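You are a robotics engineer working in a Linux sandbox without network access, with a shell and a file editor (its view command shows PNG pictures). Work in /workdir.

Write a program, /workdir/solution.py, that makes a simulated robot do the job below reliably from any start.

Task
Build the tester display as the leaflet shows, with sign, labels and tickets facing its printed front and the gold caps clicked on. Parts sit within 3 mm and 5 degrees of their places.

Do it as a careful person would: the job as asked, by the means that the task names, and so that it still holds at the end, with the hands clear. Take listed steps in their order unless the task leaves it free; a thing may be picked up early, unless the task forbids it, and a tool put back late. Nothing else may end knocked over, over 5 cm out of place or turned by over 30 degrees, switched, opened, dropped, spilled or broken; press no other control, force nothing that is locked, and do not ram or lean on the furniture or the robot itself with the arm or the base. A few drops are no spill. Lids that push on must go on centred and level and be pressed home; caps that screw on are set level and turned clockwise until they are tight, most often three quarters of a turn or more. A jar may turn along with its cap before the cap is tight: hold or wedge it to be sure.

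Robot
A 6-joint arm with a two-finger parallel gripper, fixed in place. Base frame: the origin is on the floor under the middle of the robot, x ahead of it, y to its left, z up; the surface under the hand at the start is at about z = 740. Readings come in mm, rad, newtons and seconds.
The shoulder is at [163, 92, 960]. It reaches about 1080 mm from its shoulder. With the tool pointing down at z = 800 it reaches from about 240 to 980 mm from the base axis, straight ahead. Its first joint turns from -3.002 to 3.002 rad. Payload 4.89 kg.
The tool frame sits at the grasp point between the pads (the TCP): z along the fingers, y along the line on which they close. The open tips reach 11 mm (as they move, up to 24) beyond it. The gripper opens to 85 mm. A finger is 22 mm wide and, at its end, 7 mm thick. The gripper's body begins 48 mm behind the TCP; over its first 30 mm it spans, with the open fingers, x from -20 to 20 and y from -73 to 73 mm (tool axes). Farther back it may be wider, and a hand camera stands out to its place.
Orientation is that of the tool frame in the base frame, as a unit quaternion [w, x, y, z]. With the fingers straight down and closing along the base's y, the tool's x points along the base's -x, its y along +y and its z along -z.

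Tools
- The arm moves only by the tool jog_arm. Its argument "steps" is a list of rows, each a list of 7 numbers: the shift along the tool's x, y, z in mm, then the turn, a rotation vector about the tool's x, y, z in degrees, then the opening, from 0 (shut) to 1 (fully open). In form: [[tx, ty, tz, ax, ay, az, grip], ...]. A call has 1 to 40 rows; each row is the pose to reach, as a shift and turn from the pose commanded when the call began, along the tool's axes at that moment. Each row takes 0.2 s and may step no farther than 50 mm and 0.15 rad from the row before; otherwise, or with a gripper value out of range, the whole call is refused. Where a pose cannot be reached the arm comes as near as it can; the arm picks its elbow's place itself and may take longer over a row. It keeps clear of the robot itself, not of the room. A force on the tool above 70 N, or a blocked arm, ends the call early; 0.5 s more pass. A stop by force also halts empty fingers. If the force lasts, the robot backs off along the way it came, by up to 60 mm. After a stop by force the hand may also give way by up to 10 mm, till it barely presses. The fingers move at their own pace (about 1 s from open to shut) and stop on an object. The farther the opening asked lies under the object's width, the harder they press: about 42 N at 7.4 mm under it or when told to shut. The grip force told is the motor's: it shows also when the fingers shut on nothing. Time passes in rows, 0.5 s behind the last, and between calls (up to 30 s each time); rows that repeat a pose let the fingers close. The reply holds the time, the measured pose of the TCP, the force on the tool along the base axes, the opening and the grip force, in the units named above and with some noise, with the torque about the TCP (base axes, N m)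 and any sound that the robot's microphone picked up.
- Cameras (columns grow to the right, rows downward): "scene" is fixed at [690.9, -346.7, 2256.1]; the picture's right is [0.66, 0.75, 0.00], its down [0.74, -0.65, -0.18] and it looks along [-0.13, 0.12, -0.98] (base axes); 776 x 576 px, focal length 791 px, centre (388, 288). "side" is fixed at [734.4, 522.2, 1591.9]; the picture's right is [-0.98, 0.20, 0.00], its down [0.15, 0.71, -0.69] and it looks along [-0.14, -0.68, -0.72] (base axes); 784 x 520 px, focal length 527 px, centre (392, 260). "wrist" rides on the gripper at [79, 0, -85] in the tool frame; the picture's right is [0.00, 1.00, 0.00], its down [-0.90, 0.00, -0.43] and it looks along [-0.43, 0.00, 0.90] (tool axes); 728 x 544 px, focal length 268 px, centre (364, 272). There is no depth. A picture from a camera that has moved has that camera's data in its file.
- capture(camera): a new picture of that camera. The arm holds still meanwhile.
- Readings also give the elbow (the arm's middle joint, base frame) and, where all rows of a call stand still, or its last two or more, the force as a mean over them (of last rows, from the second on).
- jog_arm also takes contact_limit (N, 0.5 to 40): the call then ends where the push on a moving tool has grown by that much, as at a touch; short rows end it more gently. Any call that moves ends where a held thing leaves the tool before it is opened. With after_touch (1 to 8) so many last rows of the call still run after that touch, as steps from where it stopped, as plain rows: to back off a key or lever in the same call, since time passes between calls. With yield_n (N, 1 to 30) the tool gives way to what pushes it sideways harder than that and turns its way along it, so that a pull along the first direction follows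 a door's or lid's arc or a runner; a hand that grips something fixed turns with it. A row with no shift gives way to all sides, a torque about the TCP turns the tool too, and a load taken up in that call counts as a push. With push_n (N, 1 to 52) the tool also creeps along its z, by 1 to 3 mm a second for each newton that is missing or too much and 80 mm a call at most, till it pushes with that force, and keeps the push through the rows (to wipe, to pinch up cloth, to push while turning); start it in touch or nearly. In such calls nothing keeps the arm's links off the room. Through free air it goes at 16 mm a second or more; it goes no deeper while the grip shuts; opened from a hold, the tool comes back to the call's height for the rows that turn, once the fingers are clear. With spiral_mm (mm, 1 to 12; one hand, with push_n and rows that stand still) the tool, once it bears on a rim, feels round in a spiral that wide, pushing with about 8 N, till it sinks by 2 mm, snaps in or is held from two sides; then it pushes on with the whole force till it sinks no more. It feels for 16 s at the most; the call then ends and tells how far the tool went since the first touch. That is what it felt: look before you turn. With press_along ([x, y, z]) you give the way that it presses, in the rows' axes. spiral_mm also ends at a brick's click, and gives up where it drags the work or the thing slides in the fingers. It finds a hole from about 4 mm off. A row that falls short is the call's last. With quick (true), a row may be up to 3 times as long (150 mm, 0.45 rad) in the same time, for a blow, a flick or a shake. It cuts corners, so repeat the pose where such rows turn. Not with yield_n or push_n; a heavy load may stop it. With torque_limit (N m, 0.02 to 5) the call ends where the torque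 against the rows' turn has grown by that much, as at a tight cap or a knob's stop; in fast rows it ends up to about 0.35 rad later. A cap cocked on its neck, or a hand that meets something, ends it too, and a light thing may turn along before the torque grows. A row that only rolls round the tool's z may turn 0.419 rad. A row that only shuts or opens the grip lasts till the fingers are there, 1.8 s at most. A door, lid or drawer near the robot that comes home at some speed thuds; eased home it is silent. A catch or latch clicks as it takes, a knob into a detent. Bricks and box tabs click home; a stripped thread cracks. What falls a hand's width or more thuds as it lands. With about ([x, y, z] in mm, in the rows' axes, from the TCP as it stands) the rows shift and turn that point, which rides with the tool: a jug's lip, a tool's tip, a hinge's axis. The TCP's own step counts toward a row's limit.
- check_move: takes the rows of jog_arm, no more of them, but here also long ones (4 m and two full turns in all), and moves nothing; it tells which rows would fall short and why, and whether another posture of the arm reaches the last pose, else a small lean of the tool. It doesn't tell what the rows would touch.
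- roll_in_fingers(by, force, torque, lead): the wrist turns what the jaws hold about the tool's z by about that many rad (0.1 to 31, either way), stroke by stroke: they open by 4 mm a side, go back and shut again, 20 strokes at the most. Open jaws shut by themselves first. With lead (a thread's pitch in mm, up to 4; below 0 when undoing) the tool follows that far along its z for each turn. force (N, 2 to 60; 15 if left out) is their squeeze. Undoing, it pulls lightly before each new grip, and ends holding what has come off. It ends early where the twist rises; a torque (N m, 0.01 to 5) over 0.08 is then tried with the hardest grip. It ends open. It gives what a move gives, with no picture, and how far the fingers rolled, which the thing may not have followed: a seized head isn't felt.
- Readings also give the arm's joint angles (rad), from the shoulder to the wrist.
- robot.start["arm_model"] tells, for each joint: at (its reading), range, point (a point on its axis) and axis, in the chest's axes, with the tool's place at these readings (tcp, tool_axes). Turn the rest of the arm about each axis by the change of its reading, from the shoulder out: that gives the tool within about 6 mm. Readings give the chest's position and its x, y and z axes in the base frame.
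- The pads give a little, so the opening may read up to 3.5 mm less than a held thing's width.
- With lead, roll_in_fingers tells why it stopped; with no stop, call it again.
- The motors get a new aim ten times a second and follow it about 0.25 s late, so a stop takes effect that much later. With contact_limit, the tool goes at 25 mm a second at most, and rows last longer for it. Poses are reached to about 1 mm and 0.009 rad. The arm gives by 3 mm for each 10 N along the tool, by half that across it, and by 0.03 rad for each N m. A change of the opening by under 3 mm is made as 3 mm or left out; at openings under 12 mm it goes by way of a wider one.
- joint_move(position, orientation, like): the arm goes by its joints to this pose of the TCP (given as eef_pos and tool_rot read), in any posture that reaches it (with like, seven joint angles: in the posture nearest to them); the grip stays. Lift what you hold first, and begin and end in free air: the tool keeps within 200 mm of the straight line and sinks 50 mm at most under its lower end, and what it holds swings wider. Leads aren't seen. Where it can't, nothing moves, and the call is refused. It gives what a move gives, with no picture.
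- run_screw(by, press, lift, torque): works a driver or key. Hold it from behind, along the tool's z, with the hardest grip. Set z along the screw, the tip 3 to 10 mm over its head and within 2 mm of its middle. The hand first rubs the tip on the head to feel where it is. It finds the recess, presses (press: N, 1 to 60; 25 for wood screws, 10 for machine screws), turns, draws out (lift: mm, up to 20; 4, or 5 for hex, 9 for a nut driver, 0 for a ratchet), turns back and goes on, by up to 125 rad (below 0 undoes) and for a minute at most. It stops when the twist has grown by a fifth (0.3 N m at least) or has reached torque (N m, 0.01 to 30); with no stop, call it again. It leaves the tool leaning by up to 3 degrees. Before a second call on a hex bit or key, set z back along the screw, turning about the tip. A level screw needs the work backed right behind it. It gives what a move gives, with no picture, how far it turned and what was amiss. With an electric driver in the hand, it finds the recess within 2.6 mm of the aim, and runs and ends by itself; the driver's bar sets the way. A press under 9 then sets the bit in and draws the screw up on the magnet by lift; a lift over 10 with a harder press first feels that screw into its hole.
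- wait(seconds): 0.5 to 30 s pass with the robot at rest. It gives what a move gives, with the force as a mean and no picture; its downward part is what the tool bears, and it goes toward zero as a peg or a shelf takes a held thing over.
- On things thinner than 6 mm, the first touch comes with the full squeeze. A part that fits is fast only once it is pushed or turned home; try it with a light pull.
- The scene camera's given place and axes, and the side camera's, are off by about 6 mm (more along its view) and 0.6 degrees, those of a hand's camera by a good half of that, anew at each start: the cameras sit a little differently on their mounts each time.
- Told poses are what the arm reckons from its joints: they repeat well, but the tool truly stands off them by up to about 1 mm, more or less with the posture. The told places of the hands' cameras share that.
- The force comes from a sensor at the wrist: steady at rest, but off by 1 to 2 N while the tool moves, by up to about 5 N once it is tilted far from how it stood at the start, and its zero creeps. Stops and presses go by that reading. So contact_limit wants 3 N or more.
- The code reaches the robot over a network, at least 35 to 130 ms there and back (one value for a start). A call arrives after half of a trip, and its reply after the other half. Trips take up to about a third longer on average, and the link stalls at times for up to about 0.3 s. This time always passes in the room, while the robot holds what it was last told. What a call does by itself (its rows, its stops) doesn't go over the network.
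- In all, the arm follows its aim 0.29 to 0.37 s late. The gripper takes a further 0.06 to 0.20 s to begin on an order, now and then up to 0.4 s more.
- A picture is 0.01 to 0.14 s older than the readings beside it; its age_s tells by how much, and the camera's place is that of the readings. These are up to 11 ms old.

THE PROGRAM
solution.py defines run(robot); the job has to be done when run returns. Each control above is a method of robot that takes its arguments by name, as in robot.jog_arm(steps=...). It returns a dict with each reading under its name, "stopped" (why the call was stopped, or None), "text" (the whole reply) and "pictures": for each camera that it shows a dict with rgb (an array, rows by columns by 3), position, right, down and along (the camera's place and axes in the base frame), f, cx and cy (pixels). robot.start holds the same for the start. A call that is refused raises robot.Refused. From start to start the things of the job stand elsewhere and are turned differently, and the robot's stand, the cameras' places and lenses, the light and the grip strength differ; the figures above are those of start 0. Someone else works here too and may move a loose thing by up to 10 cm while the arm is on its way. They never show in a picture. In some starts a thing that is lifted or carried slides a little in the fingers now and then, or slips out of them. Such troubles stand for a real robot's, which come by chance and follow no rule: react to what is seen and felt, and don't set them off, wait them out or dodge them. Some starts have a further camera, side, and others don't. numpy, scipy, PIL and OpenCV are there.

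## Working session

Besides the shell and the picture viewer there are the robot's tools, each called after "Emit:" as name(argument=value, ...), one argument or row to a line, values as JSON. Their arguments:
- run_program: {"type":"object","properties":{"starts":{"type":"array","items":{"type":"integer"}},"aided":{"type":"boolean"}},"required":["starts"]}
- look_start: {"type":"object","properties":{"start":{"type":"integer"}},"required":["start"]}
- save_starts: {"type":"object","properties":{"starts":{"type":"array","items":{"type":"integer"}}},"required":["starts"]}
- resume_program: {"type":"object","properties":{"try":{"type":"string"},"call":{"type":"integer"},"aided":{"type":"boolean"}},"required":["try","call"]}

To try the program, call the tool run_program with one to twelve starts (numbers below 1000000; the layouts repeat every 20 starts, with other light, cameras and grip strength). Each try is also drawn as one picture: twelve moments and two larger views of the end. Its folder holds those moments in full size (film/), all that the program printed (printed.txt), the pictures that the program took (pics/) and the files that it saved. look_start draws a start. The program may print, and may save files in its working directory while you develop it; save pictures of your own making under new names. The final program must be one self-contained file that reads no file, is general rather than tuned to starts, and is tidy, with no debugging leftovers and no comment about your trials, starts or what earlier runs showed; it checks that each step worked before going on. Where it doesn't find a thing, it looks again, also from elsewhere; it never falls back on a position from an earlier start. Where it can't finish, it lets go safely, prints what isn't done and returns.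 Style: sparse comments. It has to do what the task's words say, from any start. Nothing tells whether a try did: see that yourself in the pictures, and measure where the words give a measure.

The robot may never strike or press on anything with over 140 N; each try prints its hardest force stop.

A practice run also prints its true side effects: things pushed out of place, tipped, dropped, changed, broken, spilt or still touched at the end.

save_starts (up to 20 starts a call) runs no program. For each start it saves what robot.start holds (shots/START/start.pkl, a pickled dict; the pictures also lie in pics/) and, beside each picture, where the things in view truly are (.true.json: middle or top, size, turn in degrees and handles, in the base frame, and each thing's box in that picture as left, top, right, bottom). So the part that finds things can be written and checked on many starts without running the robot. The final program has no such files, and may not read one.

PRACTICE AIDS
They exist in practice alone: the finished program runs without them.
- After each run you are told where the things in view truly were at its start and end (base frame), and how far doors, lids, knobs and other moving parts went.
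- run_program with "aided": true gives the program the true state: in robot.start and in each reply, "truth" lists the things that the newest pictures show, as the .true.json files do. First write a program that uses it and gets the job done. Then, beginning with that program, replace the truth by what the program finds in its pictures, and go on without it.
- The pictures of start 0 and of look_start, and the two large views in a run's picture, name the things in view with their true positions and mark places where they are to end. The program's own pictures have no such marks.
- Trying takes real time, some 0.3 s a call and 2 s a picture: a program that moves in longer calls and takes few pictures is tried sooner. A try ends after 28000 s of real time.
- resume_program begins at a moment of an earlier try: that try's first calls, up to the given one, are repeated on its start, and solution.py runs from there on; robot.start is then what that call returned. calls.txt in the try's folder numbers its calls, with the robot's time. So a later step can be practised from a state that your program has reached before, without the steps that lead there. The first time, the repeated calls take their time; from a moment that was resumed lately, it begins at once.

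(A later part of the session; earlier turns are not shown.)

View /workdir/z.png

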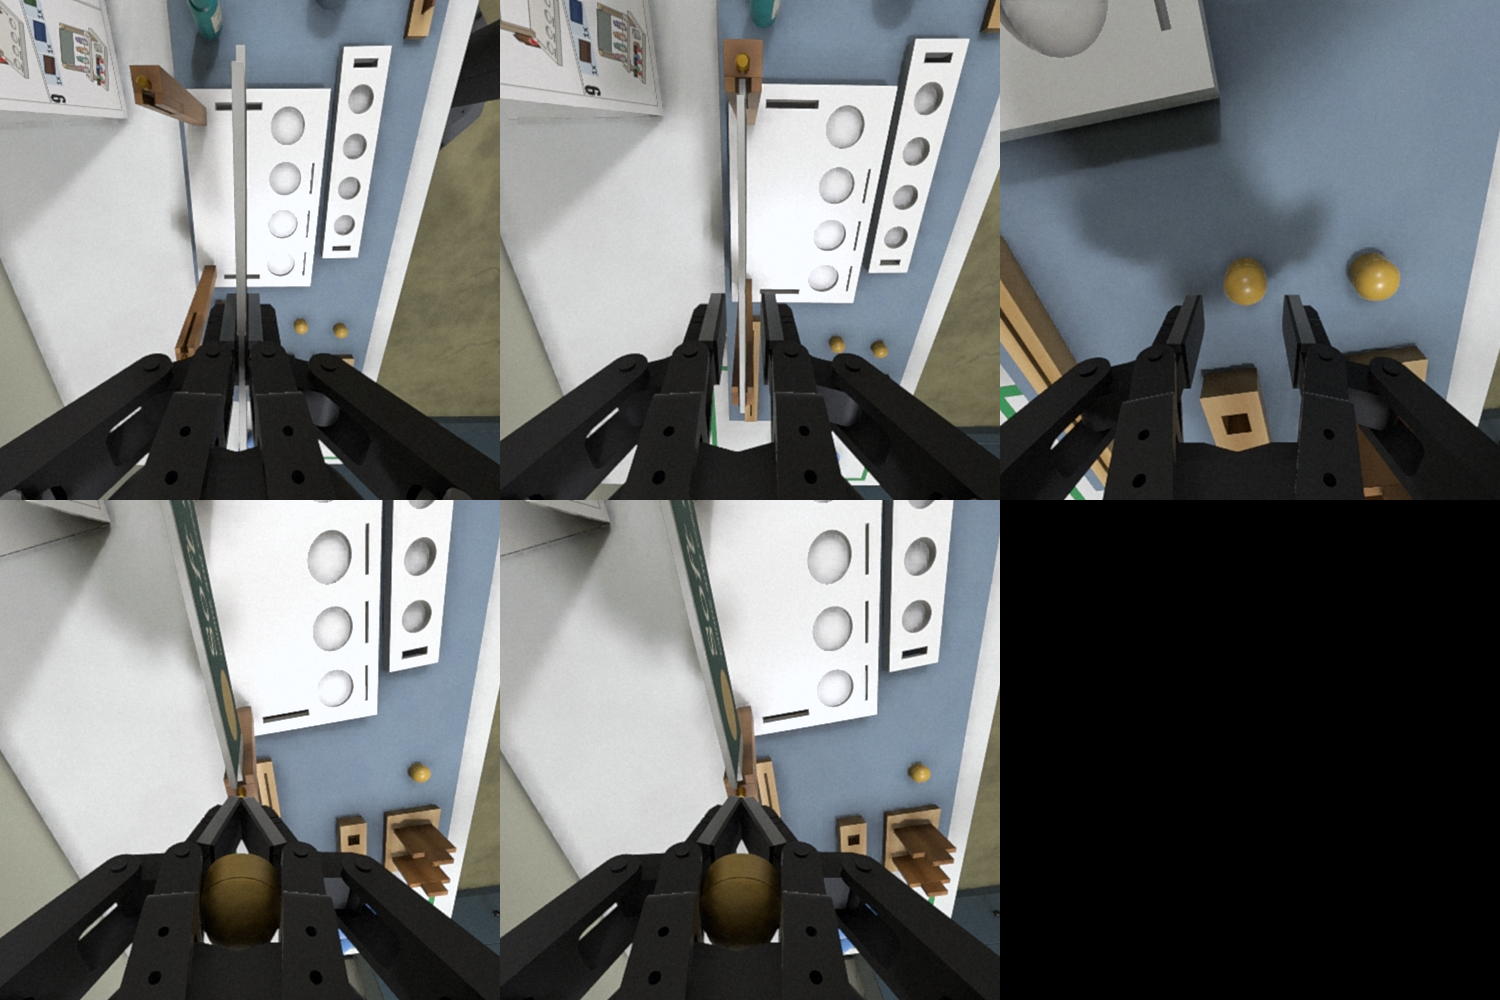

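```bash
cd /workdir && ls -la dev && wc -l dev/p*.py && cat dev/build.sh
```

```text
total 200
drwxr-xr-x 3 agent agent  4096 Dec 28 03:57 .
drwxr-xr-x 8 agent agent  4096 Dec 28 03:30 ..
drwxr-xr-x 2 agent agent  4096 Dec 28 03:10 __pycache__
-rw-r--r-- 1 agent agent  5756 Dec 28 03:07 ba.py
-rwxr-xr-x 1 agent agent   355 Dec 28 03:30 build.sh
-rw-r--r-- 1 agent agent  1226 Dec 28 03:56 dims.py
-rwxr-xr-x 1 agent agent   342 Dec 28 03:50 exp.sh
-rw-r--r-- 1 agent agent  2745 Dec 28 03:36 h.py
-rwxr-xr-x 1 agent agent   315 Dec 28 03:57 log.sh
-rw-r--r-- 1 agent agent  1881 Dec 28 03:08 m2.py
-rw-r--r-- 1 agent agent   283 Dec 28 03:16 m3.py
-rw-r--r-- 1 agent agent  5019 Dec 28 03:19 m4.py
-rw-r--r-- 1 agent agent  2880 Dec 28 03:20 m5.py
-rw-r--r-- 1 agent agent   691 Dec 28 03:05 mont.py
-rw-r--r-- 1 agent agent  8094 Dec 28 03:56 p1.py
-rw-r--r-- 1 agent agent  8675 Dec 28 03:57 p2.py
-rw-r--r-- 1 agent agent 16713 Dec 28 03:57 p3.py
-rw-r--r-- 1 agent agent  7070 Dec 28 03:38 p4.py
-rw-r--r-- 1 agent agent 12640 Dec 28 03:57 p5.py
-rw-r--r-- 1 agent agent 16155 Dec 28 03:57 p6.py
-rw-r--r-- 1 agent agent   811 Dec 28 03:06 t.py
-rw-r--r-- 1 agent agent   832 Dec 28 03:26 t1.py
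-rw-r--r-- 1 agent agent   544 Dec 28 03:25 t2.py
-rw-r--r-- 1 agent agent   251 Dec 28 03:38 t3.py
-rw-r--r-- 1 agent agent   204 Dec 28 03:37 t4.py
-rw-r--r-- 1 agent agent   876 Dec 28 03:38 t5.py
-rw-r--r-- 1 agent agent   972 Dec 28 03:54 t6.py
-rw-r--r-- 1 agent agent  1220 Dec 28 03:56 t7.py
-rw-r--r-- 1 agent agent  3028 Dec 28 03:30 tail.py
-rw-r--r-- 1 agent agent  1046 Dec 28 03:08 x0.pkl
-rw-r--r-- 1 agent agent  2306 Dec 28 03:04 x1.py
-rw-r--r-- 1 agent agent  1712 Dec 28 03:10 x2.py
-rw-r--r-- 1 agent agent  1868 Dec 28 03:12 x3.py
-rw-r--r-- 1 agent agent   645 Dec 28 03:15 x4.py
  212 dev/p1.py
  162 dev/p2.py
  328 dev/p3.py
  146 dev/p4.py
  253 dev/p5.py
  332 dev/p6.py
 1433 total
#!/bin/bash
# build.sh [clean | statefile]
cd /workdir
if [ "$1" = clean ]; then cat dev/p[1-9].py | grep -v '#dbg$' > solution.py
else cat dev/p[1-9].py dev/tail.py > solution.py
  if [ -n "$1" ]; then echo "RESUME = '$(realpath $1)'" >> solution.py; else echo "RESUME = None" >> solution.py; fi
fi
python3 -m py_compile solution.py && wc -l solution.py
```

```bash
cd /workdir && cat dev/p1*.py dev/p2*.py
```

```text
"""Builds the tester display from the kit on the mat, step by step as its leaflet shows.

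Lengths are in mm and angles in degrees. Poses are 4 x 4 matrices. A part's frame sits in
the middle of its foot, with x to the right, y to the back and z up.
"""
import functools
import itertools
from dataclasses import dataclass

import cv2
import numpy as np
from scipy.ndimage import gaussian_filter1d, maximum_filter
from scipy.optimize import least_squares
from scipy.spatial.transform import Rotation

inv = np.linalg.inv
norm = np.linalg.norm
UP = np.array([0.0, 0.0, 1.0])


class Trouble(Exception):
    """A step went wrong; it may be worth another attempt."""


# ---------------------------------------------------------------- geometry

def frame(rotation=np.eye(3), origin=(0, 0, 0)):
    pose = np.eye(4)
    pose[:3, :3], pose[:3, 3] = rotation, origin
    return pose


def shift(x=0.0, y=0.0, z=0.0):
    return frame(origin=(x, y, z))


def turn(x=0.0, y=0.0, z=0.0):
    return frame(Rotation.from_rotvec([x, y, z], degrees=True).as_matrix())


def twist(six):
    return shift(*six[:3]) @ turn(*six[3:])


def untwist(pose):
    return np.r_[pose[:3, 3], Rotation.from_matrix(pose[:3, :3]).as_rotvec(degrees=True)]


def apply(pose, points):
    return np.asarray(points, float) @ pose[:3, :3].T + pose[:3, 3]


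def unit(vector):
    return vector / np.maximum(norm(vector, axis=-1, keepdims=True), 1e-9)


def wrap(angle, period=360.0):
    return (angle + period / 2) % period - period / 2


def heading(pose):
    return np.degrees(np.arctan2(pose[1, 0], pose[0, 0]))


def tilt(pose):
    return np.degrees(np.arccos(np.clip(pose[2, 2], -1, 1)))


def standing(origin, yaw):
    return shift(*origin) @ turn(z=yaw)


def raised(pose, height):
    return shift(z=height) @ pose


def pointing_down(yaw=0.0, lean=0.0):
    """Tool turn; at yaw 0 the camera is in front, and lean tips the hand to the camera's side."""
    return turn(z=yaw) @ frame([[0, -1, 0], [-1, 0, 0], [0, 0, -1]]) @ turn(y=-lean)


class Solid:
    """A box, or an upright cylinder, between two corners."""

    def __init__(self, low, high, round_=False, pose=np.eye(4)):
        low, high = np.minimum(low, high), np.maximum(low, high)
        self.half, self.round = (high - low) / 2, round_
        self.pose = pose @ shift(*(low + high) / 2)

    def at(self, pose, grow=0.0):
        return Solid(-self.half - grow, self.half + grow, self.round, pose @ self.pose)

    def local(self, points):
        return (points - self.pose[:3, 3]) @ self.pose[:3, :3]

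    def distance(self, points):
        q = np.abs(self.local(points))
        if self.round:
            q = np.stack([np.hypot(q[:, 0], q[:, 1]), q[:, 2]], 1) - self.half[1:]
        else:
            q = q - self.half
        return norm(np.maximum(q, 0), axis=1) + np.minimum(q.max(1), 0)

    def hides(self, eye, points):
        start = self.local(eye)
        way = self.local(points) - start
        way[np.abs(way) < 1e-9] = 1e-9
        a, b = (-self.half - start) / way, (self.half - start) / way
        enter, leave = np.minimum(a, b), np.maximum(a, b)
        if self.round:
            square = (way[:, :2] ** 2).sum(1)
            middle = -way[:, :2] @ start[:2] / square
            chord = middle ** 2 - (start[:2] @ start[:2] - self.half[0] ** 2) / square
            chord = np.sign(chord) * np.sqrt(np.abs(chord))
            enter[:, :2], leave[:, :2] = (middle - chord)[:, None], (middle + chord)[:, None]
        return np.maximum(enter.max(1), 0) < np.minimum(leave.min(1), 1)

    def surface(self, spacing):
        axes = [np.linspace(-h, h, int(np.ceil(2 * h / spacing)) + 1) for h in self.half]
        grid = np.stack(np.meshgrid(*axes), -1).reshape(-1, 3)
        grid = grid[(np.abs(grid) > self.half - 1e-6).any(1)]
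        if self.round:
            grid[:, :2] = unit(grid[:, :2]) * np.abs(grid[:, :2]).max(1, keepdims=True)
        return apply(self.pose, grid)


def block(width, depth, bottom, top, x=0.0, y=0.0):
    return Solid((x - width / 2, y - depth / 2, bottom), (x + width / 2, y + depth / 2, top))


def drum(radius, bottom, top):
    return Solid((-radius, -radius, bottom), (radius, radius, top), True)


# Edge samples are rows of: point, tangent, the normals of the two faces that meet there.

def line(a, b, first, second=None, spacing=None):
    a, b = np.array(a, float), np.array(b, float)
    length = norm(b - a)
    end = min(1.5, length / 4)
    count = max(2, int(length / spacing)) if spacing else int(7 + 1.4 * np.sqrt(length))
    along = np.linspace(end, length - end, count)[:, None]
    rest = np.r_[unit(b - a), first, first if second is None else second]
    return np.hstack([a + along * unit(b - a), np.tile(rest, (len(along), 1))])


def loop(corners, normal=UP, spacing=2.5):
    return np.vstack([line(a, b, normal, spacing=spacing)
                      for a, b in zip(corners, np.roll(corners, -1, 0))])


def rectangle(width, depth, z, x=0.0, y=0.0, hole=False, spacing=2.5):
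    corners = [(x + a * width / 2, y + b * depth / 2, z)
               for a, b in ((-1, -1), (1, -1), (1, 1), (-1, 1))]
    return loop(corners[::-1] if hole else corners, spacing=spacing)


def circle(radius, z, x=0.0, y=0.0, hole=False, face=UP, count=40):
    angle = np.arange(count) * 2 * np.pi / count
    out = np.c_[np.cos(angle), np.sin(angle), 0 * angle]
    flat = np.tile(face, (count, 1))
    return np.hstack([radius * out + (x, y, z), np.cross(UP, out) * (-1 if hole else 1),
                      flat, flat if hole else out])


def prism(corners, across):
    """Edges of a polygon that is drawn out to both sides by the vector across."""
    corners, across = np.array(corners, float), np.array(across, float)
    following = np.roll(corners, -1, 0)
    sense = np.sign(np.cross(corners, following).sum(0) @ across)
    outward = sense * unit(np.cross(following - corners, across))
    edges = []
    for i, (a, b) in enumerate(zip(corners, following)):
        edges += [line(a + s * across, b + s * across, outward[i], s * unit(across)) for s in (-1, 1)]
        edges.append(line(a - across, a + across, outward[i], outward[i - 1]))
    return np.vstack(edges)


class Shape:
    """A part's solids and edges. With bright, its face is brighter than what borders it."""

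    def __init__(self, solids, edges, bright=False, dome=None):
        self.solids, self.edges, self.bright, self.dome = solids, np.vstack(edges), bright, dome
        self.bulk = solids + ([drum(dome[1], dome[0], sum(dome))] if dome else [])
        self.height = max(s.pose[2, 3] + s.half[2] for s in self.bulk)
        self.skin = np.vstack([s.surface(6) for s in self.bulk])

    def outline(self, eye):
        """Points and tangents of the edges that show from eye."""
        sight = unit(eye - self.edges[:, :3])
        facing = np.maximum((sight * self.edges[:, 6:9]).sum(1), (sight * self.edges[:, 9:]).sum(1))
        found = [self.edges[facing > 0.02, :6]]
        off_axis = norm(eye[:2])
        for solid in self.solids:
            if solid.round and off_axis > 1.3 * solid.half[0]:
                for side in (-1, 1):
                    angle = np.arctan2(eye[1], eye[0]) + side * np.arccos(solid.half[0] / off_axis)
                    point = solid.pose[:3, 3] + solid.half[0] * np.r_[np.cos(angle), np.sin(angle), 0]
                    found.append(line(point - solid.half * UP, point + solid.half * UP, UP)[:, :6])
        if self.dome:
            centre, radius = self.dome[0] * UP, self.dome[1]
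            sight, sine = unit(eye - centre), radius / norm(eye - centre)
            side = unit(np.cross(sight, (1.0, 0.01, 0.0)))
            rim = circle(radius * np.sqrt(1 - sine ** 2), radius * sine)[:, :6].reshape(-1, 2, 3)
            rim = (rim @ [side, np.cross(sight, side), sight]).reshape(-1, 6)
            found.append(rim[rim[:, 2] > 0] + np.r_[centre, 0, 0, 0])
        found = np.vstack(found)
        for solid in self.solids:
            found = found[~solid.at(np.eye(4), -0.4).hides(eye, found[:, :3])]
        return found[:, :3], found[:, 3:]


# ---------------------------------------------------------------- the kit and the leaflet

TABLE_Z = 740.0
MAT_SIZE, MAT_THICKNESS = (866.0, 320.0), 9.0
BASE_THICKNESS = 26.0
POST_X, POST_Y, SUPPORT_X, SHELF_Y, POT_Y, TICKET_Y = 107.5, 71.0, 118.0, 21.0, -41.0, -78.0
POT_XS, TESTER_XS = (-96.0, -32.0, 32.0, 96.0), (-81.0, -27.0, 27.0, 81.0)
POST_TOP, GROOVE, SHOULDER, SHELF_TOP = 210.0, 60.0, 66.0, 18.0
LABEL_HALF_ANGLE, LABEL_HEIGHTS = 52.0, np.arange(19.0, 56.0, 1.5)


class Plate(Shape):
    """A white board with slots (x, y, width, depth) and round wells (x, y, radius) in its top."""

    def __init__(self, size, bottom, top, slots, wells):
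        self.size, self.slots, self.wells = size, slots, wells
        edges = [rectangle(*size, top, spacing=5)]
        edges += [rectangle(w, d, top, x, y, hole=True) for x, y, w, d in slots]
        edges += [circle(r, top, x, y, hole=True, count=28) for x, y, r in wells]
        super().__init__([block(*size, bottom, top)], edges, bright=True)

    def drawing(self, cell):
        x, y = grid_of(np.array(self.size) / 2 + 9, cell / 3)
        shade = np.where((np.abs(x) < self.size[0] / 2) & (np.abs(y) < self.size[1] / 2), 1.0, 0.55)
        for cx, cy, width, depth in self.slots:
            shade[(np.abs(x - cx) < width / 2) & (np.abs(y - cy) < depth / 2)] = 0.3
        for cx, cy, radius in self.wells:
            shade[np.hypot(x - cx, y - cy) < radius] = 0.8
        return cv2.resize(shade.astype(np.float32), None, fx=1 / 3, fy=1 / 3,
                          interpolation=cv2.INTER_AREA)


def grid_of(half, cell):
    return np.meshgrid(*[np.arange(-(h // cell), h // cell + 1) * cell for h in half])


def post_shape():
    middle = POST_TOP / 2
    edges = prism([(-10, -9, middle), (10, -9, middle), (10, 9, middle), (-10, 9, middle)],
                  (0, 0, middle))
    edges = edges[(edges[:, 0] < 9.9) | (np.abs(edges[:, 1]) > 3.9) | (edges[:, 2] < middle)]
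    mouth = [(10, -3.9, POST_TOP), (4, -3.9, POST_TOP), (4, 3.9, POST_TOP), (10, 3.9, POST_TOP)]
    return Shape([block(20, 18, 0, POST_TOP), drum(3.1, POST_TOP, POST_TOP + 9)],
                 [edges] + [line(a, b, UP) for a, b in zip(mouth, mouth[1:])])


def stepped(width, shoulder, upper_width, top):
    half = [(width / 2, 0), (width / 2, shoulder), (upper_width / 2, shoulder), (upper_width / 2, top)]
    return half + [(-a, z) for a, z in half[::-1]]


def spots(xs, ys, zs):
    return np.array(list(itertools.product(xs, ys, zs)), float)


@dataclass(eq=False)
class Kind:
    shape: Shape
    core: np.ndarray            # points well inside it, to find it by its colour
    widths: dict                # tool yaw in its frame: width between the pads
    grips: list                 # x and height of the grip's middle, and how far the tips go beyond
    margins: tuple = (14, 12)   # how much wider the fingers open to take it and to leave it
    rack: tuple = None          # width, depth and height of its share of the rack that it comes in
    spins: tuple = (0,)         # the turns in which it fits its place
    leans: tuple = (0, 10, -10, 15, 20, -20, 25, -25, 30, -30, 35, -35, 40, -40)

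    @property
    def round(self):
        return self.shape.solids[0].round


def all_round(width):
    return dict.fromkeys(ANY_WAY, width)


ANY_WAY = tuple(range(-180, 180, 10))
BASE = Plate((272.4, 182.3), -BASE_THICKNESS, 0,
             [(s * POST_X, POST_Y, 20.5, 18.3) for s in (-1, 1)]
             + [(s * SUPPORT_X, SHELF_Y, 8.4, 58.3) for s in (-1, 1)]
             + [(x, TICKET_Y, 40.8, 3.5) for x in POT_XS[:3]], [(x, POT_Y, 21.8) for x in POT_XS])
MAT = Shape([block(*MAT_SIZE, -MAT_THICKNESS, 0)], [rectangle(*MAT_SIZE, 0, hole=True, spacing=10)],
            bright=True)
RACK_FLOOR = 4.0

POST = Kind(post_shape(), spots([0], [0], range(40, 205, 20)),
            {0: 20, 180: 20, 90: 18, -90: 18}, [(0, 194, 15)], rack=(64, 46, 22))
SIGN = Kind(Shape([block(206, 3, 0, 58), block(184, 3, 58, 88)],
                  [prism([(a, 0, z) for a, z in stepped(205.6, 58, 183.6, 88)], (0, 1.5, 0)),
                   loop([(-90, -1.5, 2), (90, -1.5, 2), (90, -1.5, 86), (-90, -1.5, 86)], (0, -1, 0), None)]),
            spots([-84, -36, 0, 40, 84], [0], [20, 76]), {90: 3, -90: 3},
            [(x, 70, 15) for x in (0, 15, -15, 30, -30)], (18, 14), rack=(236, 36, 17))
CAP = Kind(Shape([drum(12.4, 0, 12)], [circle(12.4, 0, face=-UP)], dome=(10.9, 12.5)),
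           spots([-6, 0, 6], [-6, 0, 6], [11]), all_round(24.8), [(0, 8, 6), (0, 9, 3.5), (0, 10, 2.5)],
           spins=ANY_WAY, leans=(0, 10, -10, 20, -20, 30, -30))
SUPPORT = Kind(Shape([block(8, 58, 0, SHOULDER), block(8, 28, SHOULDER, 86)],
                     [prism([(0, a, z) for a, z in stepped(57.8, 65.6, 28, 83.6)], (4, 0, 0))]),
               spots([0], [-22, 0, 22], [25, 42, 60]), {0: 8, 180: 8}, [(0, 66, 15)],
               rack=(64, 82, 15), spins=(0, 180))
SHELF = Kind(Plate((268.1, 56.2), 0, SHELF_TOP, [(s * SUPPORT_X, 0, 8.9, 28.9) for s in (-1, 1)],
                   [(x, 0, 15.9) for x in TESTER_XS]),
             None, {0: 31, 180: 31}, [(0, 14, 3.5)], (16, 12), spins=(0, 180), leans=(0, 6, 9))
TESTER = Kind(Shape([drum(14.9, 2, 67), drum(10.4, 72, 86.5)],
                    [circle(10.4, 86.5), circle(14.9, 1.5, face=-UP)]),
              np.vstack([spots([-5, 5], [-5, 5], [68, 80]), spots([-8, 8], [0], [8])]),
              all_round(30), [(0, 60, 8)], (12, 8))
POT = Kind(Shape([drum(20.5, 0, 25), drum(21, 25, 35.5)], [circle(20, 35.9), circle(20.5, 0, face=-UP)]),
           np.vstack([circle(16, 30, count=10)[:, :3], circle(16, 8, count=6)[:, :3]]),
           all_round(42), [(0, 28, 8)], (12, 8))
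CUP = Kind(Shape([drum(20.5, 0, 45.4)], [circle(20.4, 45.4, count=80), circle(20.5, 0, face=-UP)]),
           np.vstack([circle(15, 45, count=10)[:, :3], circle(7, 45, count=4)[:, :3]]),
           all_round(41), [(0, 34, 10)], (12, 8), spins=ANY_WAY)
TICKET = Kind(Shape([block(40, 3, 0, 27.8)],
                    [prism([(-19.9, 0, 0), (19.9, 0, 0), (19.9, 0, 27.7), (-19.9, 0, 27.7)],
                           (0, 1.5, 0))]),
              spots([-16, -8, 0, 8, 16], [0], [24]), {90: 3, -90: 3},
              [(x, 24, 5) for x in (0, 14, -14, 17, -17)], (16, 4), rack=(84, 36, 11),
              leans=(0, 10, -10, 20, -20))

# Hue, its tolerance, and the range of saturation.
COLOURS = {"mat": (211, 25, 0.10, 0.42), "wood": (26, 9, 0.40, 0.90), "sign": (156, 20, 0.22, 1),
           "gold": (42, 8, 0.45, 1), "pink": (340, 18, 0.33, 1), "teal": (179, 14, 0.36, 1),
           "orange": (28, 9, 0.62, 1), "purple": (268, 20, 0.30, 1), "green": (118, 26, 0.20, 1),
           "blue": (220, 12, 0.45, 1), "brown": (18, 9, 0.28, 0.85), "steel": (0, 999, -1, 0.16)}


@dataclass(eq=False)
class Part:
    """A part, its place on the base, how deep it sinks in there, and the parts that take it."""
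    name: str
    kind: Kind
    colour: str
    place: np.ndarray
    depth: float
    hosts: tuple = ()
    pose: np.ndarray = None
    done: bool = False

    def solids(self, grow=0.0):
        return [solid.at(self.pose, grow) for solid in self.kind.shape.bulk]


def leaflet():
    """The parts in the order of the leaflet's steps 2 to 9; step 1 is the base."""
    sides = (("left", -1), ("right", 1))
    post_foot = support_foot = -18.0
    post_top, shelf_foot = post_foot + POST_TOP, support_foot + SHOULDER
    posts = [Part(f"{side} post", POST, "wood", standing((s * POST_X, POST_Y, post_foot), 90 + 90 * s),
                  -post_foot) for side, s in sides]
    sign = Part("sign", SIGN, "sign", shift(0, POST_Y, post_top - GROOVE), GROOVE, posts)
    caps = [Part(f"{side} cap", CAP, "gold", shift(s * POST_X, POST_Y, post_top), 9, [post])
            for (side, s), post in zip(sides, posts)]
    supports = [Part(f"{side} support", SUPPORT, "wood", shift(s * SUPPORT_X, SHELF_Y, support_foot),
                     -support_foot) for side, s in sides]
    shelf = Part("shelf", SHELF, "white", shift(0, SHELF_Y, shelf_foot), 20, supports)
    testers = [Part(f"{colour} tester", TESTER, colour, shift(x, SHELF_Y, shelf_foot + SHELF_TOP - 12),
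                    12, [shelf]) for colour, x in zip(("pink", "teal", "orange", "purple"), TESTER_XS)]
    creams = list(zip(("green", "blue", "brown"), POT_XS))
    pots = [Part(f"{colour} pot", POT, colour, shift(x, POT_Y, -10), 10) for colour, x in creams]
    cup = Part("steel cup", CUP, "steel", shift(POT_XS[3], POT_Y, -10), 10)
    tickets = [Part(f"{colour} ticket", TICKET, colour, shift(x, TICKET_Y, -8), 8) for colour, x in creams]
    return [*posts, sign, *caps, *supports, shelf, *testers, *pots, cup, *tickets]
```

```bash
cd /workdir && cat dev/p3.py
```

```text
# ---------------------------------------------------------------- seeing

class View:
    """A picture with its camera. For the hand camera also the tool's pose and the hand's outline."""

    def __init__(self, picture):
        self.rgb = np.asarray(picture["rgb"], np.float32)
        axes = np.array([picture["right"], picture["down"], picture["along"]], float).T
        self.told = frame(Rotation.from_matrix(axes).as_matrix(), picture["position"])
        self.camera, self.tool, self.blockers = self.told, None, []
        self.focal = picture["f"]
        self.centre = np.array([picture["cx"], picture["cy"]]) - 0.5

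    def project(self, points, camera=None):
        camera = self.camera if camera is None else camera
        local = (points - camera[:3, 3]) @ camera[:3, :3]
        return local[..., :2] / np.maximum(local[..., 2:], 1e-3) * self.focal + self.centre

    def shows(self, points, blockers=(), border=4):
        pixels = self.project(points)
        size = np.array(self.rgb.shape[1::-1])
        seen = ((pixels > border) & (pixels < size - border)).all(1)
        for solid in (*self.blockers, *blockers):
            seen &= ~solid.hides(self.camera[:3, 3], points)
        return seen

    def sample(self, pixels, image=None):
        image = self.rgb if image is None else image
        flat = np.clip(pixels, -9, 9999).astype(np.float32).reshape(len(pixels), -1, 2)
        values = cv2.remap(image, flat[..., 0], flat[..., 1], cv2.INTER_LINEAR,
                           borderMode=cv2.BORDER_REPLICATE)
        return values.reshape(pixels.shape[:-1] + image.shape[2:])

    def colours(self, points):
        return self.sample(self.project(points))


class Trace:
    """The picture's edges that lie across a shape's outline, within reach pixels of it."""
    STEP = 0.25

    def __init__(self, view, shape, pose, reach, blockers=(), floor=-np.inf):
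        points, tangents = shape.outline(apply(inv(pose), view.camera[:3, 3]))
        world = apply(pose, points)
        pixels = view.project(world)
        along = view.project(apply(pose, points + 0.1 * tangents)) - pixels
        depth = norm(world - view.camera[:3, 3], axis=1)
        keep = view.shows(world, blockers) & (world[:, 2] > floor)
        keep &= norm(along, axis=1) * depth / view.focal > 0.015
        self.view, self.points, self.pixels = view, points[keep], pixels[keep]
        along = unit(along[keep])
        self.normals = np.c_[along[:, 1], -along[:, 0]]
        self.offsets = np.arange(-np.ceil(reach) - 2, np.ceil(reach) + 2.01, self.STEP)
        self.peaks = self.where = np.zeros((0, len(self.offsets)))
        if not keep.any():
            return
        across = self.pixels[:, None] + self.offsets[:, None] * self.normals[:, None]
        profile = sum(view.sample(across + k * along[:, None]) for k in (-1, 0, 1)) / 3
        slope = gaussian_filter1d(profile, 0.6 / self.STEP, axis=1, order=1) / self.STEP
        slope = slope.mean(2) if shape.bright else np.sqrt((slope ** 2).mean(2))
        before, after = np.roll(slope, 1, 1), np.roll(slope, -1, 1)
        level = np.maximum(slope - 1.5, 0)
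        self.peaks = np.where((slope > before) & (slope >= after), level / (level + 3), 0)
        bend = np.minimum(before - 2 * slope + after, -1e-6)
        self.where = self.offsets + self.STEP * np.clip((before - after) / (2 * bend), -1, 1)

    def jacobian(self, pose, axes):
        """Pixels across each edge for one mm or degree of each of the six motions about axes."""
        moved = [axes @ twist(0.05 * e) @ inv(axes) @ pose for e in np.eye(6)]
        return np.stack([((self.view.project(apply(m, self.points)) - self.pixels)
                          * self.normals).sum(1) / 0.05 for m in moved], 1)

    def nearest(self, reach):
        """Offset and strength of the likeliest edge for each sample."""
        score = self.peaks * np.exp(-(self.offsets / reach) ** 2) * (np.abs(self.offsets) < 1.5 * reach)
        rows, best = np.arange(len(score)), score.argmax(1)
        return self.where[rows, best], self.peaks[rows, best] * (score[rows, best] > 0)


def vote(shape, pose, views, span, axes, **hidden):
    """The motion within span that lays most of the outline on edges."""
    span = np.array(span, float)
    rates = [Trace(view, shape, pose, 0, **hidden).jacobian(pose, axes) for view in views]
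    if not sum(map(len, rates)):
        return np.zeros(6)
    typical = np.percentile(np.abs(np.vstack(rates)), 85, axis=0)
    cell = max(0.7, (np.prod((2 * span * typical + 1)[span > 0]) / 12000) ** (1 / (span > 0).sum()))
    steps = [np.linspace(-s, s, 2 * int(np.ceil(s * t / cell)) + 1) for s, t in zip(span, typical)]
    grid = np.array(list(itertools.product(*steps)), np.float32)
    score = np.zeros(len(grid))
    for view, rate in zip(views, rates):
        if len(rate):
            trace = Trace(view, shape, pose, min(90, (np.abs(rate) @ span).max()), **hidden)
            spread = gaussian_filter1d(trace.peaks, cell / Trace.STEP, axis=1).astype(np.float32)
            for row in range(0, len(rate), 1 + len(rate) // 400):
                index = (grid @ rate[row] - trace.offsets[0]) / Trace.STEP + 0.5
                score += spread[row].take(index.astype(int), mode="clip")
    score *= 1 - 0.03 * norm(grid / np.maximum(span, 1e-6), axis=1)
    return grid[score.argmax()].astype(float)


def fit(shape, pose, views, span, loose, axes=None, **hidden):
    """Lays a shape on the pictures. Returns its pose and the share of its outline that is borne out.

    span is how far to search and loose how far to trust each of the six motions about axes.
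    """
    own = axes is None
    axes = pose if own else axes
    start, span, loose = pose, np.array(span, float), np.array(loose, float)
    motion = vote(shape, pose, views, span, axes, **hidden) if span.any() else np.zeros(6)
    stiffness = 1 / np.maximum(loose, 1e-4) ** 2
    share = 0.0
    for reach in (2.5, 2.0, 1.5, 1.2, 1.2):
        here = axes @ twist(motion)
        pose = here @ inv(axes) @ start
        traces = [Trace(view, shape, pose, 1.5 * reach, **hidden) for view in views]
        traces = [trace for trace in traces if len(trace.points)]
        if sum(len(trace.points) for trace in traces) < 12:
            return pose, 0.0
        rate = np.vstack([trace.jacobian(pose, here) for trace in traces])
        offset, strength = np.hstack([trace.nearest(reach) for trace in traces])
        step = np.zeros(6)
        for _ in range(4):
            miss = offset - rate @ step
            weight = strength ** 2 / (1 + (3 * miss / reach) ** 2)
            step = np.linalg.solve(rate.T * weight @ rate + np.diag(stiffness),
                                   rate.T * weight @ offset - stiffness * motion)
        motion = untwist(twist(motion) @ twist(step))
        share = np.mean((np.abs(offset - rate @ step) < 0.8) & (strength > 0.25))
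    return axes @ twist(motion) @ inv(axes) @ start, share


def coloured(rgb, colour):
    """How well white-balanced pixels match a colour, from 0 to 1."""
    hue, tolerance, low, high = COLOURS[colour]
    hsv = cv2.cvtColor(np.float32(rgb).reshape(len(rgb), -1, 3), cv2.COLOR_RGB2HSV).reshape(rgb.shape)
    match = np.clip((tolerance - np.abs(wrap(hsv[..., 0] - hue))) / 4 + 0.5, 0, 1)
    match *= np.clip(np.minimum(hsv[..., 1] - low, high + 0.02 - hsv[..., 1]) / 0.06 + 0.5, 0, 1)
    return np.float32(match * (hsv[..., 2] > 25) * (hsv[..., 2] < (160 if colour == "steel" else 999)))


def white_of(view):
    pixels = view.rgb[::4, ::4].reshape(-1, 3)
    level = pixels.min(1)
    low, high = np.percentile(level, [85, 96])
    return np.median(pixels[(level >= low) & (level <= high)], axis=0)


def plan_view(views, images, centre, half, cell):
    """Images laid onto the level plane through the frame centre; NaN where no view shows it."""
    x, y = grid_of(half, cell)
    points = apply(centre, np.stack([x, y, 0 * x], -1))
    total, count = np.zeros(x.shape), np.zeros(x.shape)
    for view, image in zip(views, images):
        seen = view.shows(points.reshape(-1, 3)).reshape(x.shape)
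        total += seen * view.sample(view.project(points), image)
        count += seen
    return np.float32(np.where(count > 0, total / np.maximum(count, 1), np.nan))


def matches(plan, pattern, centre, cell, angles, contrast):
    """For each angle the pose at which the pattern fits the plan best, the best first."""
    found = []
    middle = (np.array(plan.shape[::-1]) - 1) / 2
    pattern = np.float32((pattern - pattern.mean()) / pattern.std() / pattern.size)
    rows, columns = pattern.shape
    for angle in angles:
        turning = cv2.getRotationMatrix2D(tuple(middle), float(angle), 1)
        turned = cv2.warpAffine(plan, turning, plan.shape[::-1], borderMode=cv2.BORDER_REPLICATE)
        mean, square = (cv2.blur(a, (columns, rows), anchor=(0, 0))[:1 - rows, :1 - columns]
                        for a in (turned, turned ** 2))
        score = cv2.matchTemplate(turned, pattern, cv2.TM_CCORR)
        _, best, _, corner = cv2.minMaxLoc(score / np.sqrt(np.abs(square - mean ** 2) + contrast ** 2))
        offset = (corner + (np.array([columns, rows]) - 1) / 2 - middle) * cell
        found.append((best, centre @ turn(z=angle) @ shift(*offset)))
    return sorted(found, key=lambda match: -match[0])


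def find_mat(views, around):
    cell, centre = 8.0, shift(*around[:2], TABLE_Z + MAT_THICKNESS)
    masks = []
    for view in views:
        rgb = cv2.GaussianBlur(view.rgb * (235 / white_of(view)), (0, 0), 1.2)
        masks.append(coloured(rgb, "mat") * (np.abs(rgb[..., 2] - 140) < 60))
    plan = np.nan_to_num(plan_view(views, masks, centre, (1150, 1150), cell))
    x, y = grid_of(np.array(MAT_SIZE) / 2 + 50, cell)
    pattern = np.float32((np.abs(x) < MAT_SIZE[0] / 2) & (np.abs(y) < MAT_SIZE[1] / 2))
    score, pose = matches(plan, pattern, centre, cell, range(0, 180, 3), 0.3)[0]
    dbg("mat", score, untwist(pose))  #dbg
    return pose if score > 0.25 else None


def find_plate(shape, views, mat, foot, blockers=()):
    cell, centre = 3.0, raised(mat, foot + shape.height)
    images = [cv2.GaussianBlur(view.rgb.mean(2), (0, 0), 0.8) for view in views]
    plan = plan_view(views, images, centre, (520, 520), cell)
    plan = np.nan_to_num(plan, nan=float(np.nanmedian(plan)))
    best = None, 0.5
    for _, pose in matches(plan, shape.drawing(cell), centre, cell, range(0, 360, 3), 12)[:4]:
        found = fit(shape, raised(pose, -shape.height), views, (9, 9, 0, 0, 0, 2.5),
                    (20, 20, 3, 0, 0, 5), blockers=blockers)
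        dbg("plate", _, untwist(inv(mat) @ found[0]), found[1])  #dbg
        best = max(best, found, key=lambda f: f[1])
    return best[0]


def colour_peaks(kind, colour, views, mat, height, yaw):
    """Poses at which the kind's core shows the colour from all views, the best first."""
    cell = 3.0
    x, y = grid_of(np.array(MAT_SIZE) / 2 + (40, 75), cell)
    images = [cv2.GaussianBlur(coloured(cv2.GaussianBlur(view.rgb, (0, 0), 0.8), colour), (0, 0), 0.8)
              for view in views]
    total, count = np.zeros(x.shape), np.zeros(x.shape)
    core = apply(turn(z=yaw), kind.core)
    floor = apply(mat, np.stack([x, y, 0 * x + height], -1))
    for view, image in zip(views, images):
        middle = floor + core[:, 2].mean() * UP
        steep = unit(view.camera[:3, 3] - middle)[..., 2] ** 2
        weight = steep * view.shows(middle.reshape(-1, 3)).reshape(x.shape)
        for point in core:
            total += weight * view.sample(view.project(floor + mat[:3, :3] @ point), image)
        count += weight * len(core)
    score = cv2.GaussianBlur(total / np.maximum(count, 0.3 * len(core)), (0, 0), 1)
    score -= cv2.GaussianBlur(score, (0, 0), 9, borderType=cv2.BORDER_REPLICATE)
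    rows, columns = np.nonzero((score == maximum_filter(score, 11)) & (score > 0.12))
    return sorted(((score[r, c], mat @ standing((x[r, c], y[r, c], height), yaw))
                   for r, c in zip(rows, columns)), key=lambda peak: -peak[0])


def colour_share(part, pose, views):
    shares = []
    for view in views:
        points = apply(pose, part.kind.core)
        points = points[view.shows(points)]
        if len(points):
            shares.append(coloured(view.colours(points), part.colour).mean())
    return np.mean(shares) if shares else 0.0


def groove_side(pose, views, blockers=()):
    """Above zero if the post's groove shows on its right, below if on its left."""
    total = 0.0
    for view, side in itertools.product(views, (-1, 1)):
        points = apply(pose, spots([10 * side], (-6, 0, 6), POST_TOP - np.arange(10, GROOVE - 8, 3)))
        sight = unit(apply(inv(pose), view.camera[:3, 3]) - (10 * side, 0, POST_TOP - GROOVE / 2))
        if side * sight[0] > 0.3 and view.shows(points, blockers).all():
            one, middle, other = view.colours(points).reshape(3, -1).mean(1)
            total += side * np.log((one + other + 2) / (2 * middle + 2))
    return total


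def label_turn(pose, views, blockers=()):
    """By how much a tester's label is turned off the front of pose, and how many degrees of it show."""
    angles = np.arange(-180.0, 180.0)
    out = np.c_[np.sin(np.radians(angles)), -np.cos(np.radians(angles)), 0 * angles]
    points = apply(pose, 15 * out[:, None] + LABEL_HEIGHTS[:, None] * UP)
    evidence, looked = np.zeros(360), np.zeros(360)
    for view in views:
        sight = unit(apply(inv(pose), view.camera[:3, 3]) - 15 * out - 37 * UP)
        seen = view.shows(points.reshape(-1, 3), blockers).reshape(360, -1)
        good = ((sight * out).sum(1) > np.maximum(0.1, 0.35 * norm(sight[:, :2], axis=1)))
        good &= seen.sum(1) >= 6
        rgb = view.colours(points)
        pale = np.where(seen, rgb.min(2) / np.maximum(rgb.max(2), 1), np.nan)[good]
        if good.any():
            evidence[good] += np.clip((np.nanpercentile(pale, 65, axis=1) - 0.68) / 0.15, -1, 1)
            looked += good
    window = np.abs(wrap(angles[:, None] - angles)) < LABEL_HALF_ANGLE
    score = window @ (evidence - 0.02 * gaussian_filter1d(np.float64(looked > 0), 30, mode="wrap"))
    best = score.argmax()
    return angles[best], int((window[best] & (evidence > 0)).sum())


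def lettering_turn(part, pose, view):
    """By how much the word on a pot's lid is turned, or None if it doesn't show."""
    x, y = grid_of((18, 18), 0.3)
    points = apply(pose, np.stack([x, y, 0 * x + part.kind.shape.height], -1))
    inside = np.hypot(x, y) < 17.5
    if not view.shows(points[inside]).all():
        return None
    pale = view.colours(points).min(2)[inside]
    ground, peak = np.percentile(pale, [45, 99])
    if peak - ground < 25:
        return None
    ink = np.clip((pale - ground) / (peak - ground) - 0.25, 0, None)
    where = np.c_[x[inside], y[inside]][ink > 0]
    ink = ink[ink > 0]
    where -= np.average(where, axis=0, weights=ink)
    spread = np.cov(where.T, aweights=ink)
    rough = np.degrees(np.arctan2(2 * spread[0, 1], spread[0, 0] - spread[1, 1]) / 2)

    def heights(angle):
        return where @ (-np.sin(np.radians(angle)), np.cos(np.radians(angle)))

    def sharpness(angle):
        rows = np.histogram(heights(angle), 240, (-12, 12), weights=ink)[0]
        return (gaussian_filter1d(rows, 4, order=1) ** 2).sum()

    angle = max(rough + np.arange(-12, 12, 0.5), key=sharpness)
    # The green pot's word has a descender, the other two have ascenders.
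    rising = np.average(heights(angle) ** 3, weights=ink) > 0
    dbg("lettering", rough, angle, np.average(heights(angle) ** 3, weights=ink) / np.average(heights(angle) ** 2, weights=ink) ** 1.5, peak - ground)  #dbg
    return wrap(angle + 180 * (rising == (part.colour == "green")))


def calibrate(views, poses, base):
    """The hand camera's true place against its told one, and the base's pose, from views of it."""
    found = []
    for view, pose in zip(views, poses):
        trace = Trace(view, BASE, pose, 2)
        offset, strength = trace.nearest(1.3)
        good = strength > 0.3
        found.append((trace.points[good], trace.normals[good],
                      (trace.pixels + offset[:, None] * trace.normals)[good]))

    def unpack(x):
        return twist(x[:6]), base @ standing(x[6:9], x[9])

    def misses(x):
        error, pose = unpack(x)
        return np.concatenate([((view.project(apply(pose, points), view.told @ error) - pixels)
                                * normals).sum(1) for view, (points, normals, pixels) in zip(views, found)])

    rough = least_squares(misses, np.zeros(10))
    fine = least_squares(misses, rough.x, loss="cauchy", f_scale=0.4)
    return (*unpack(fine.x), np.median(np.abs(fine.fun)))
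```

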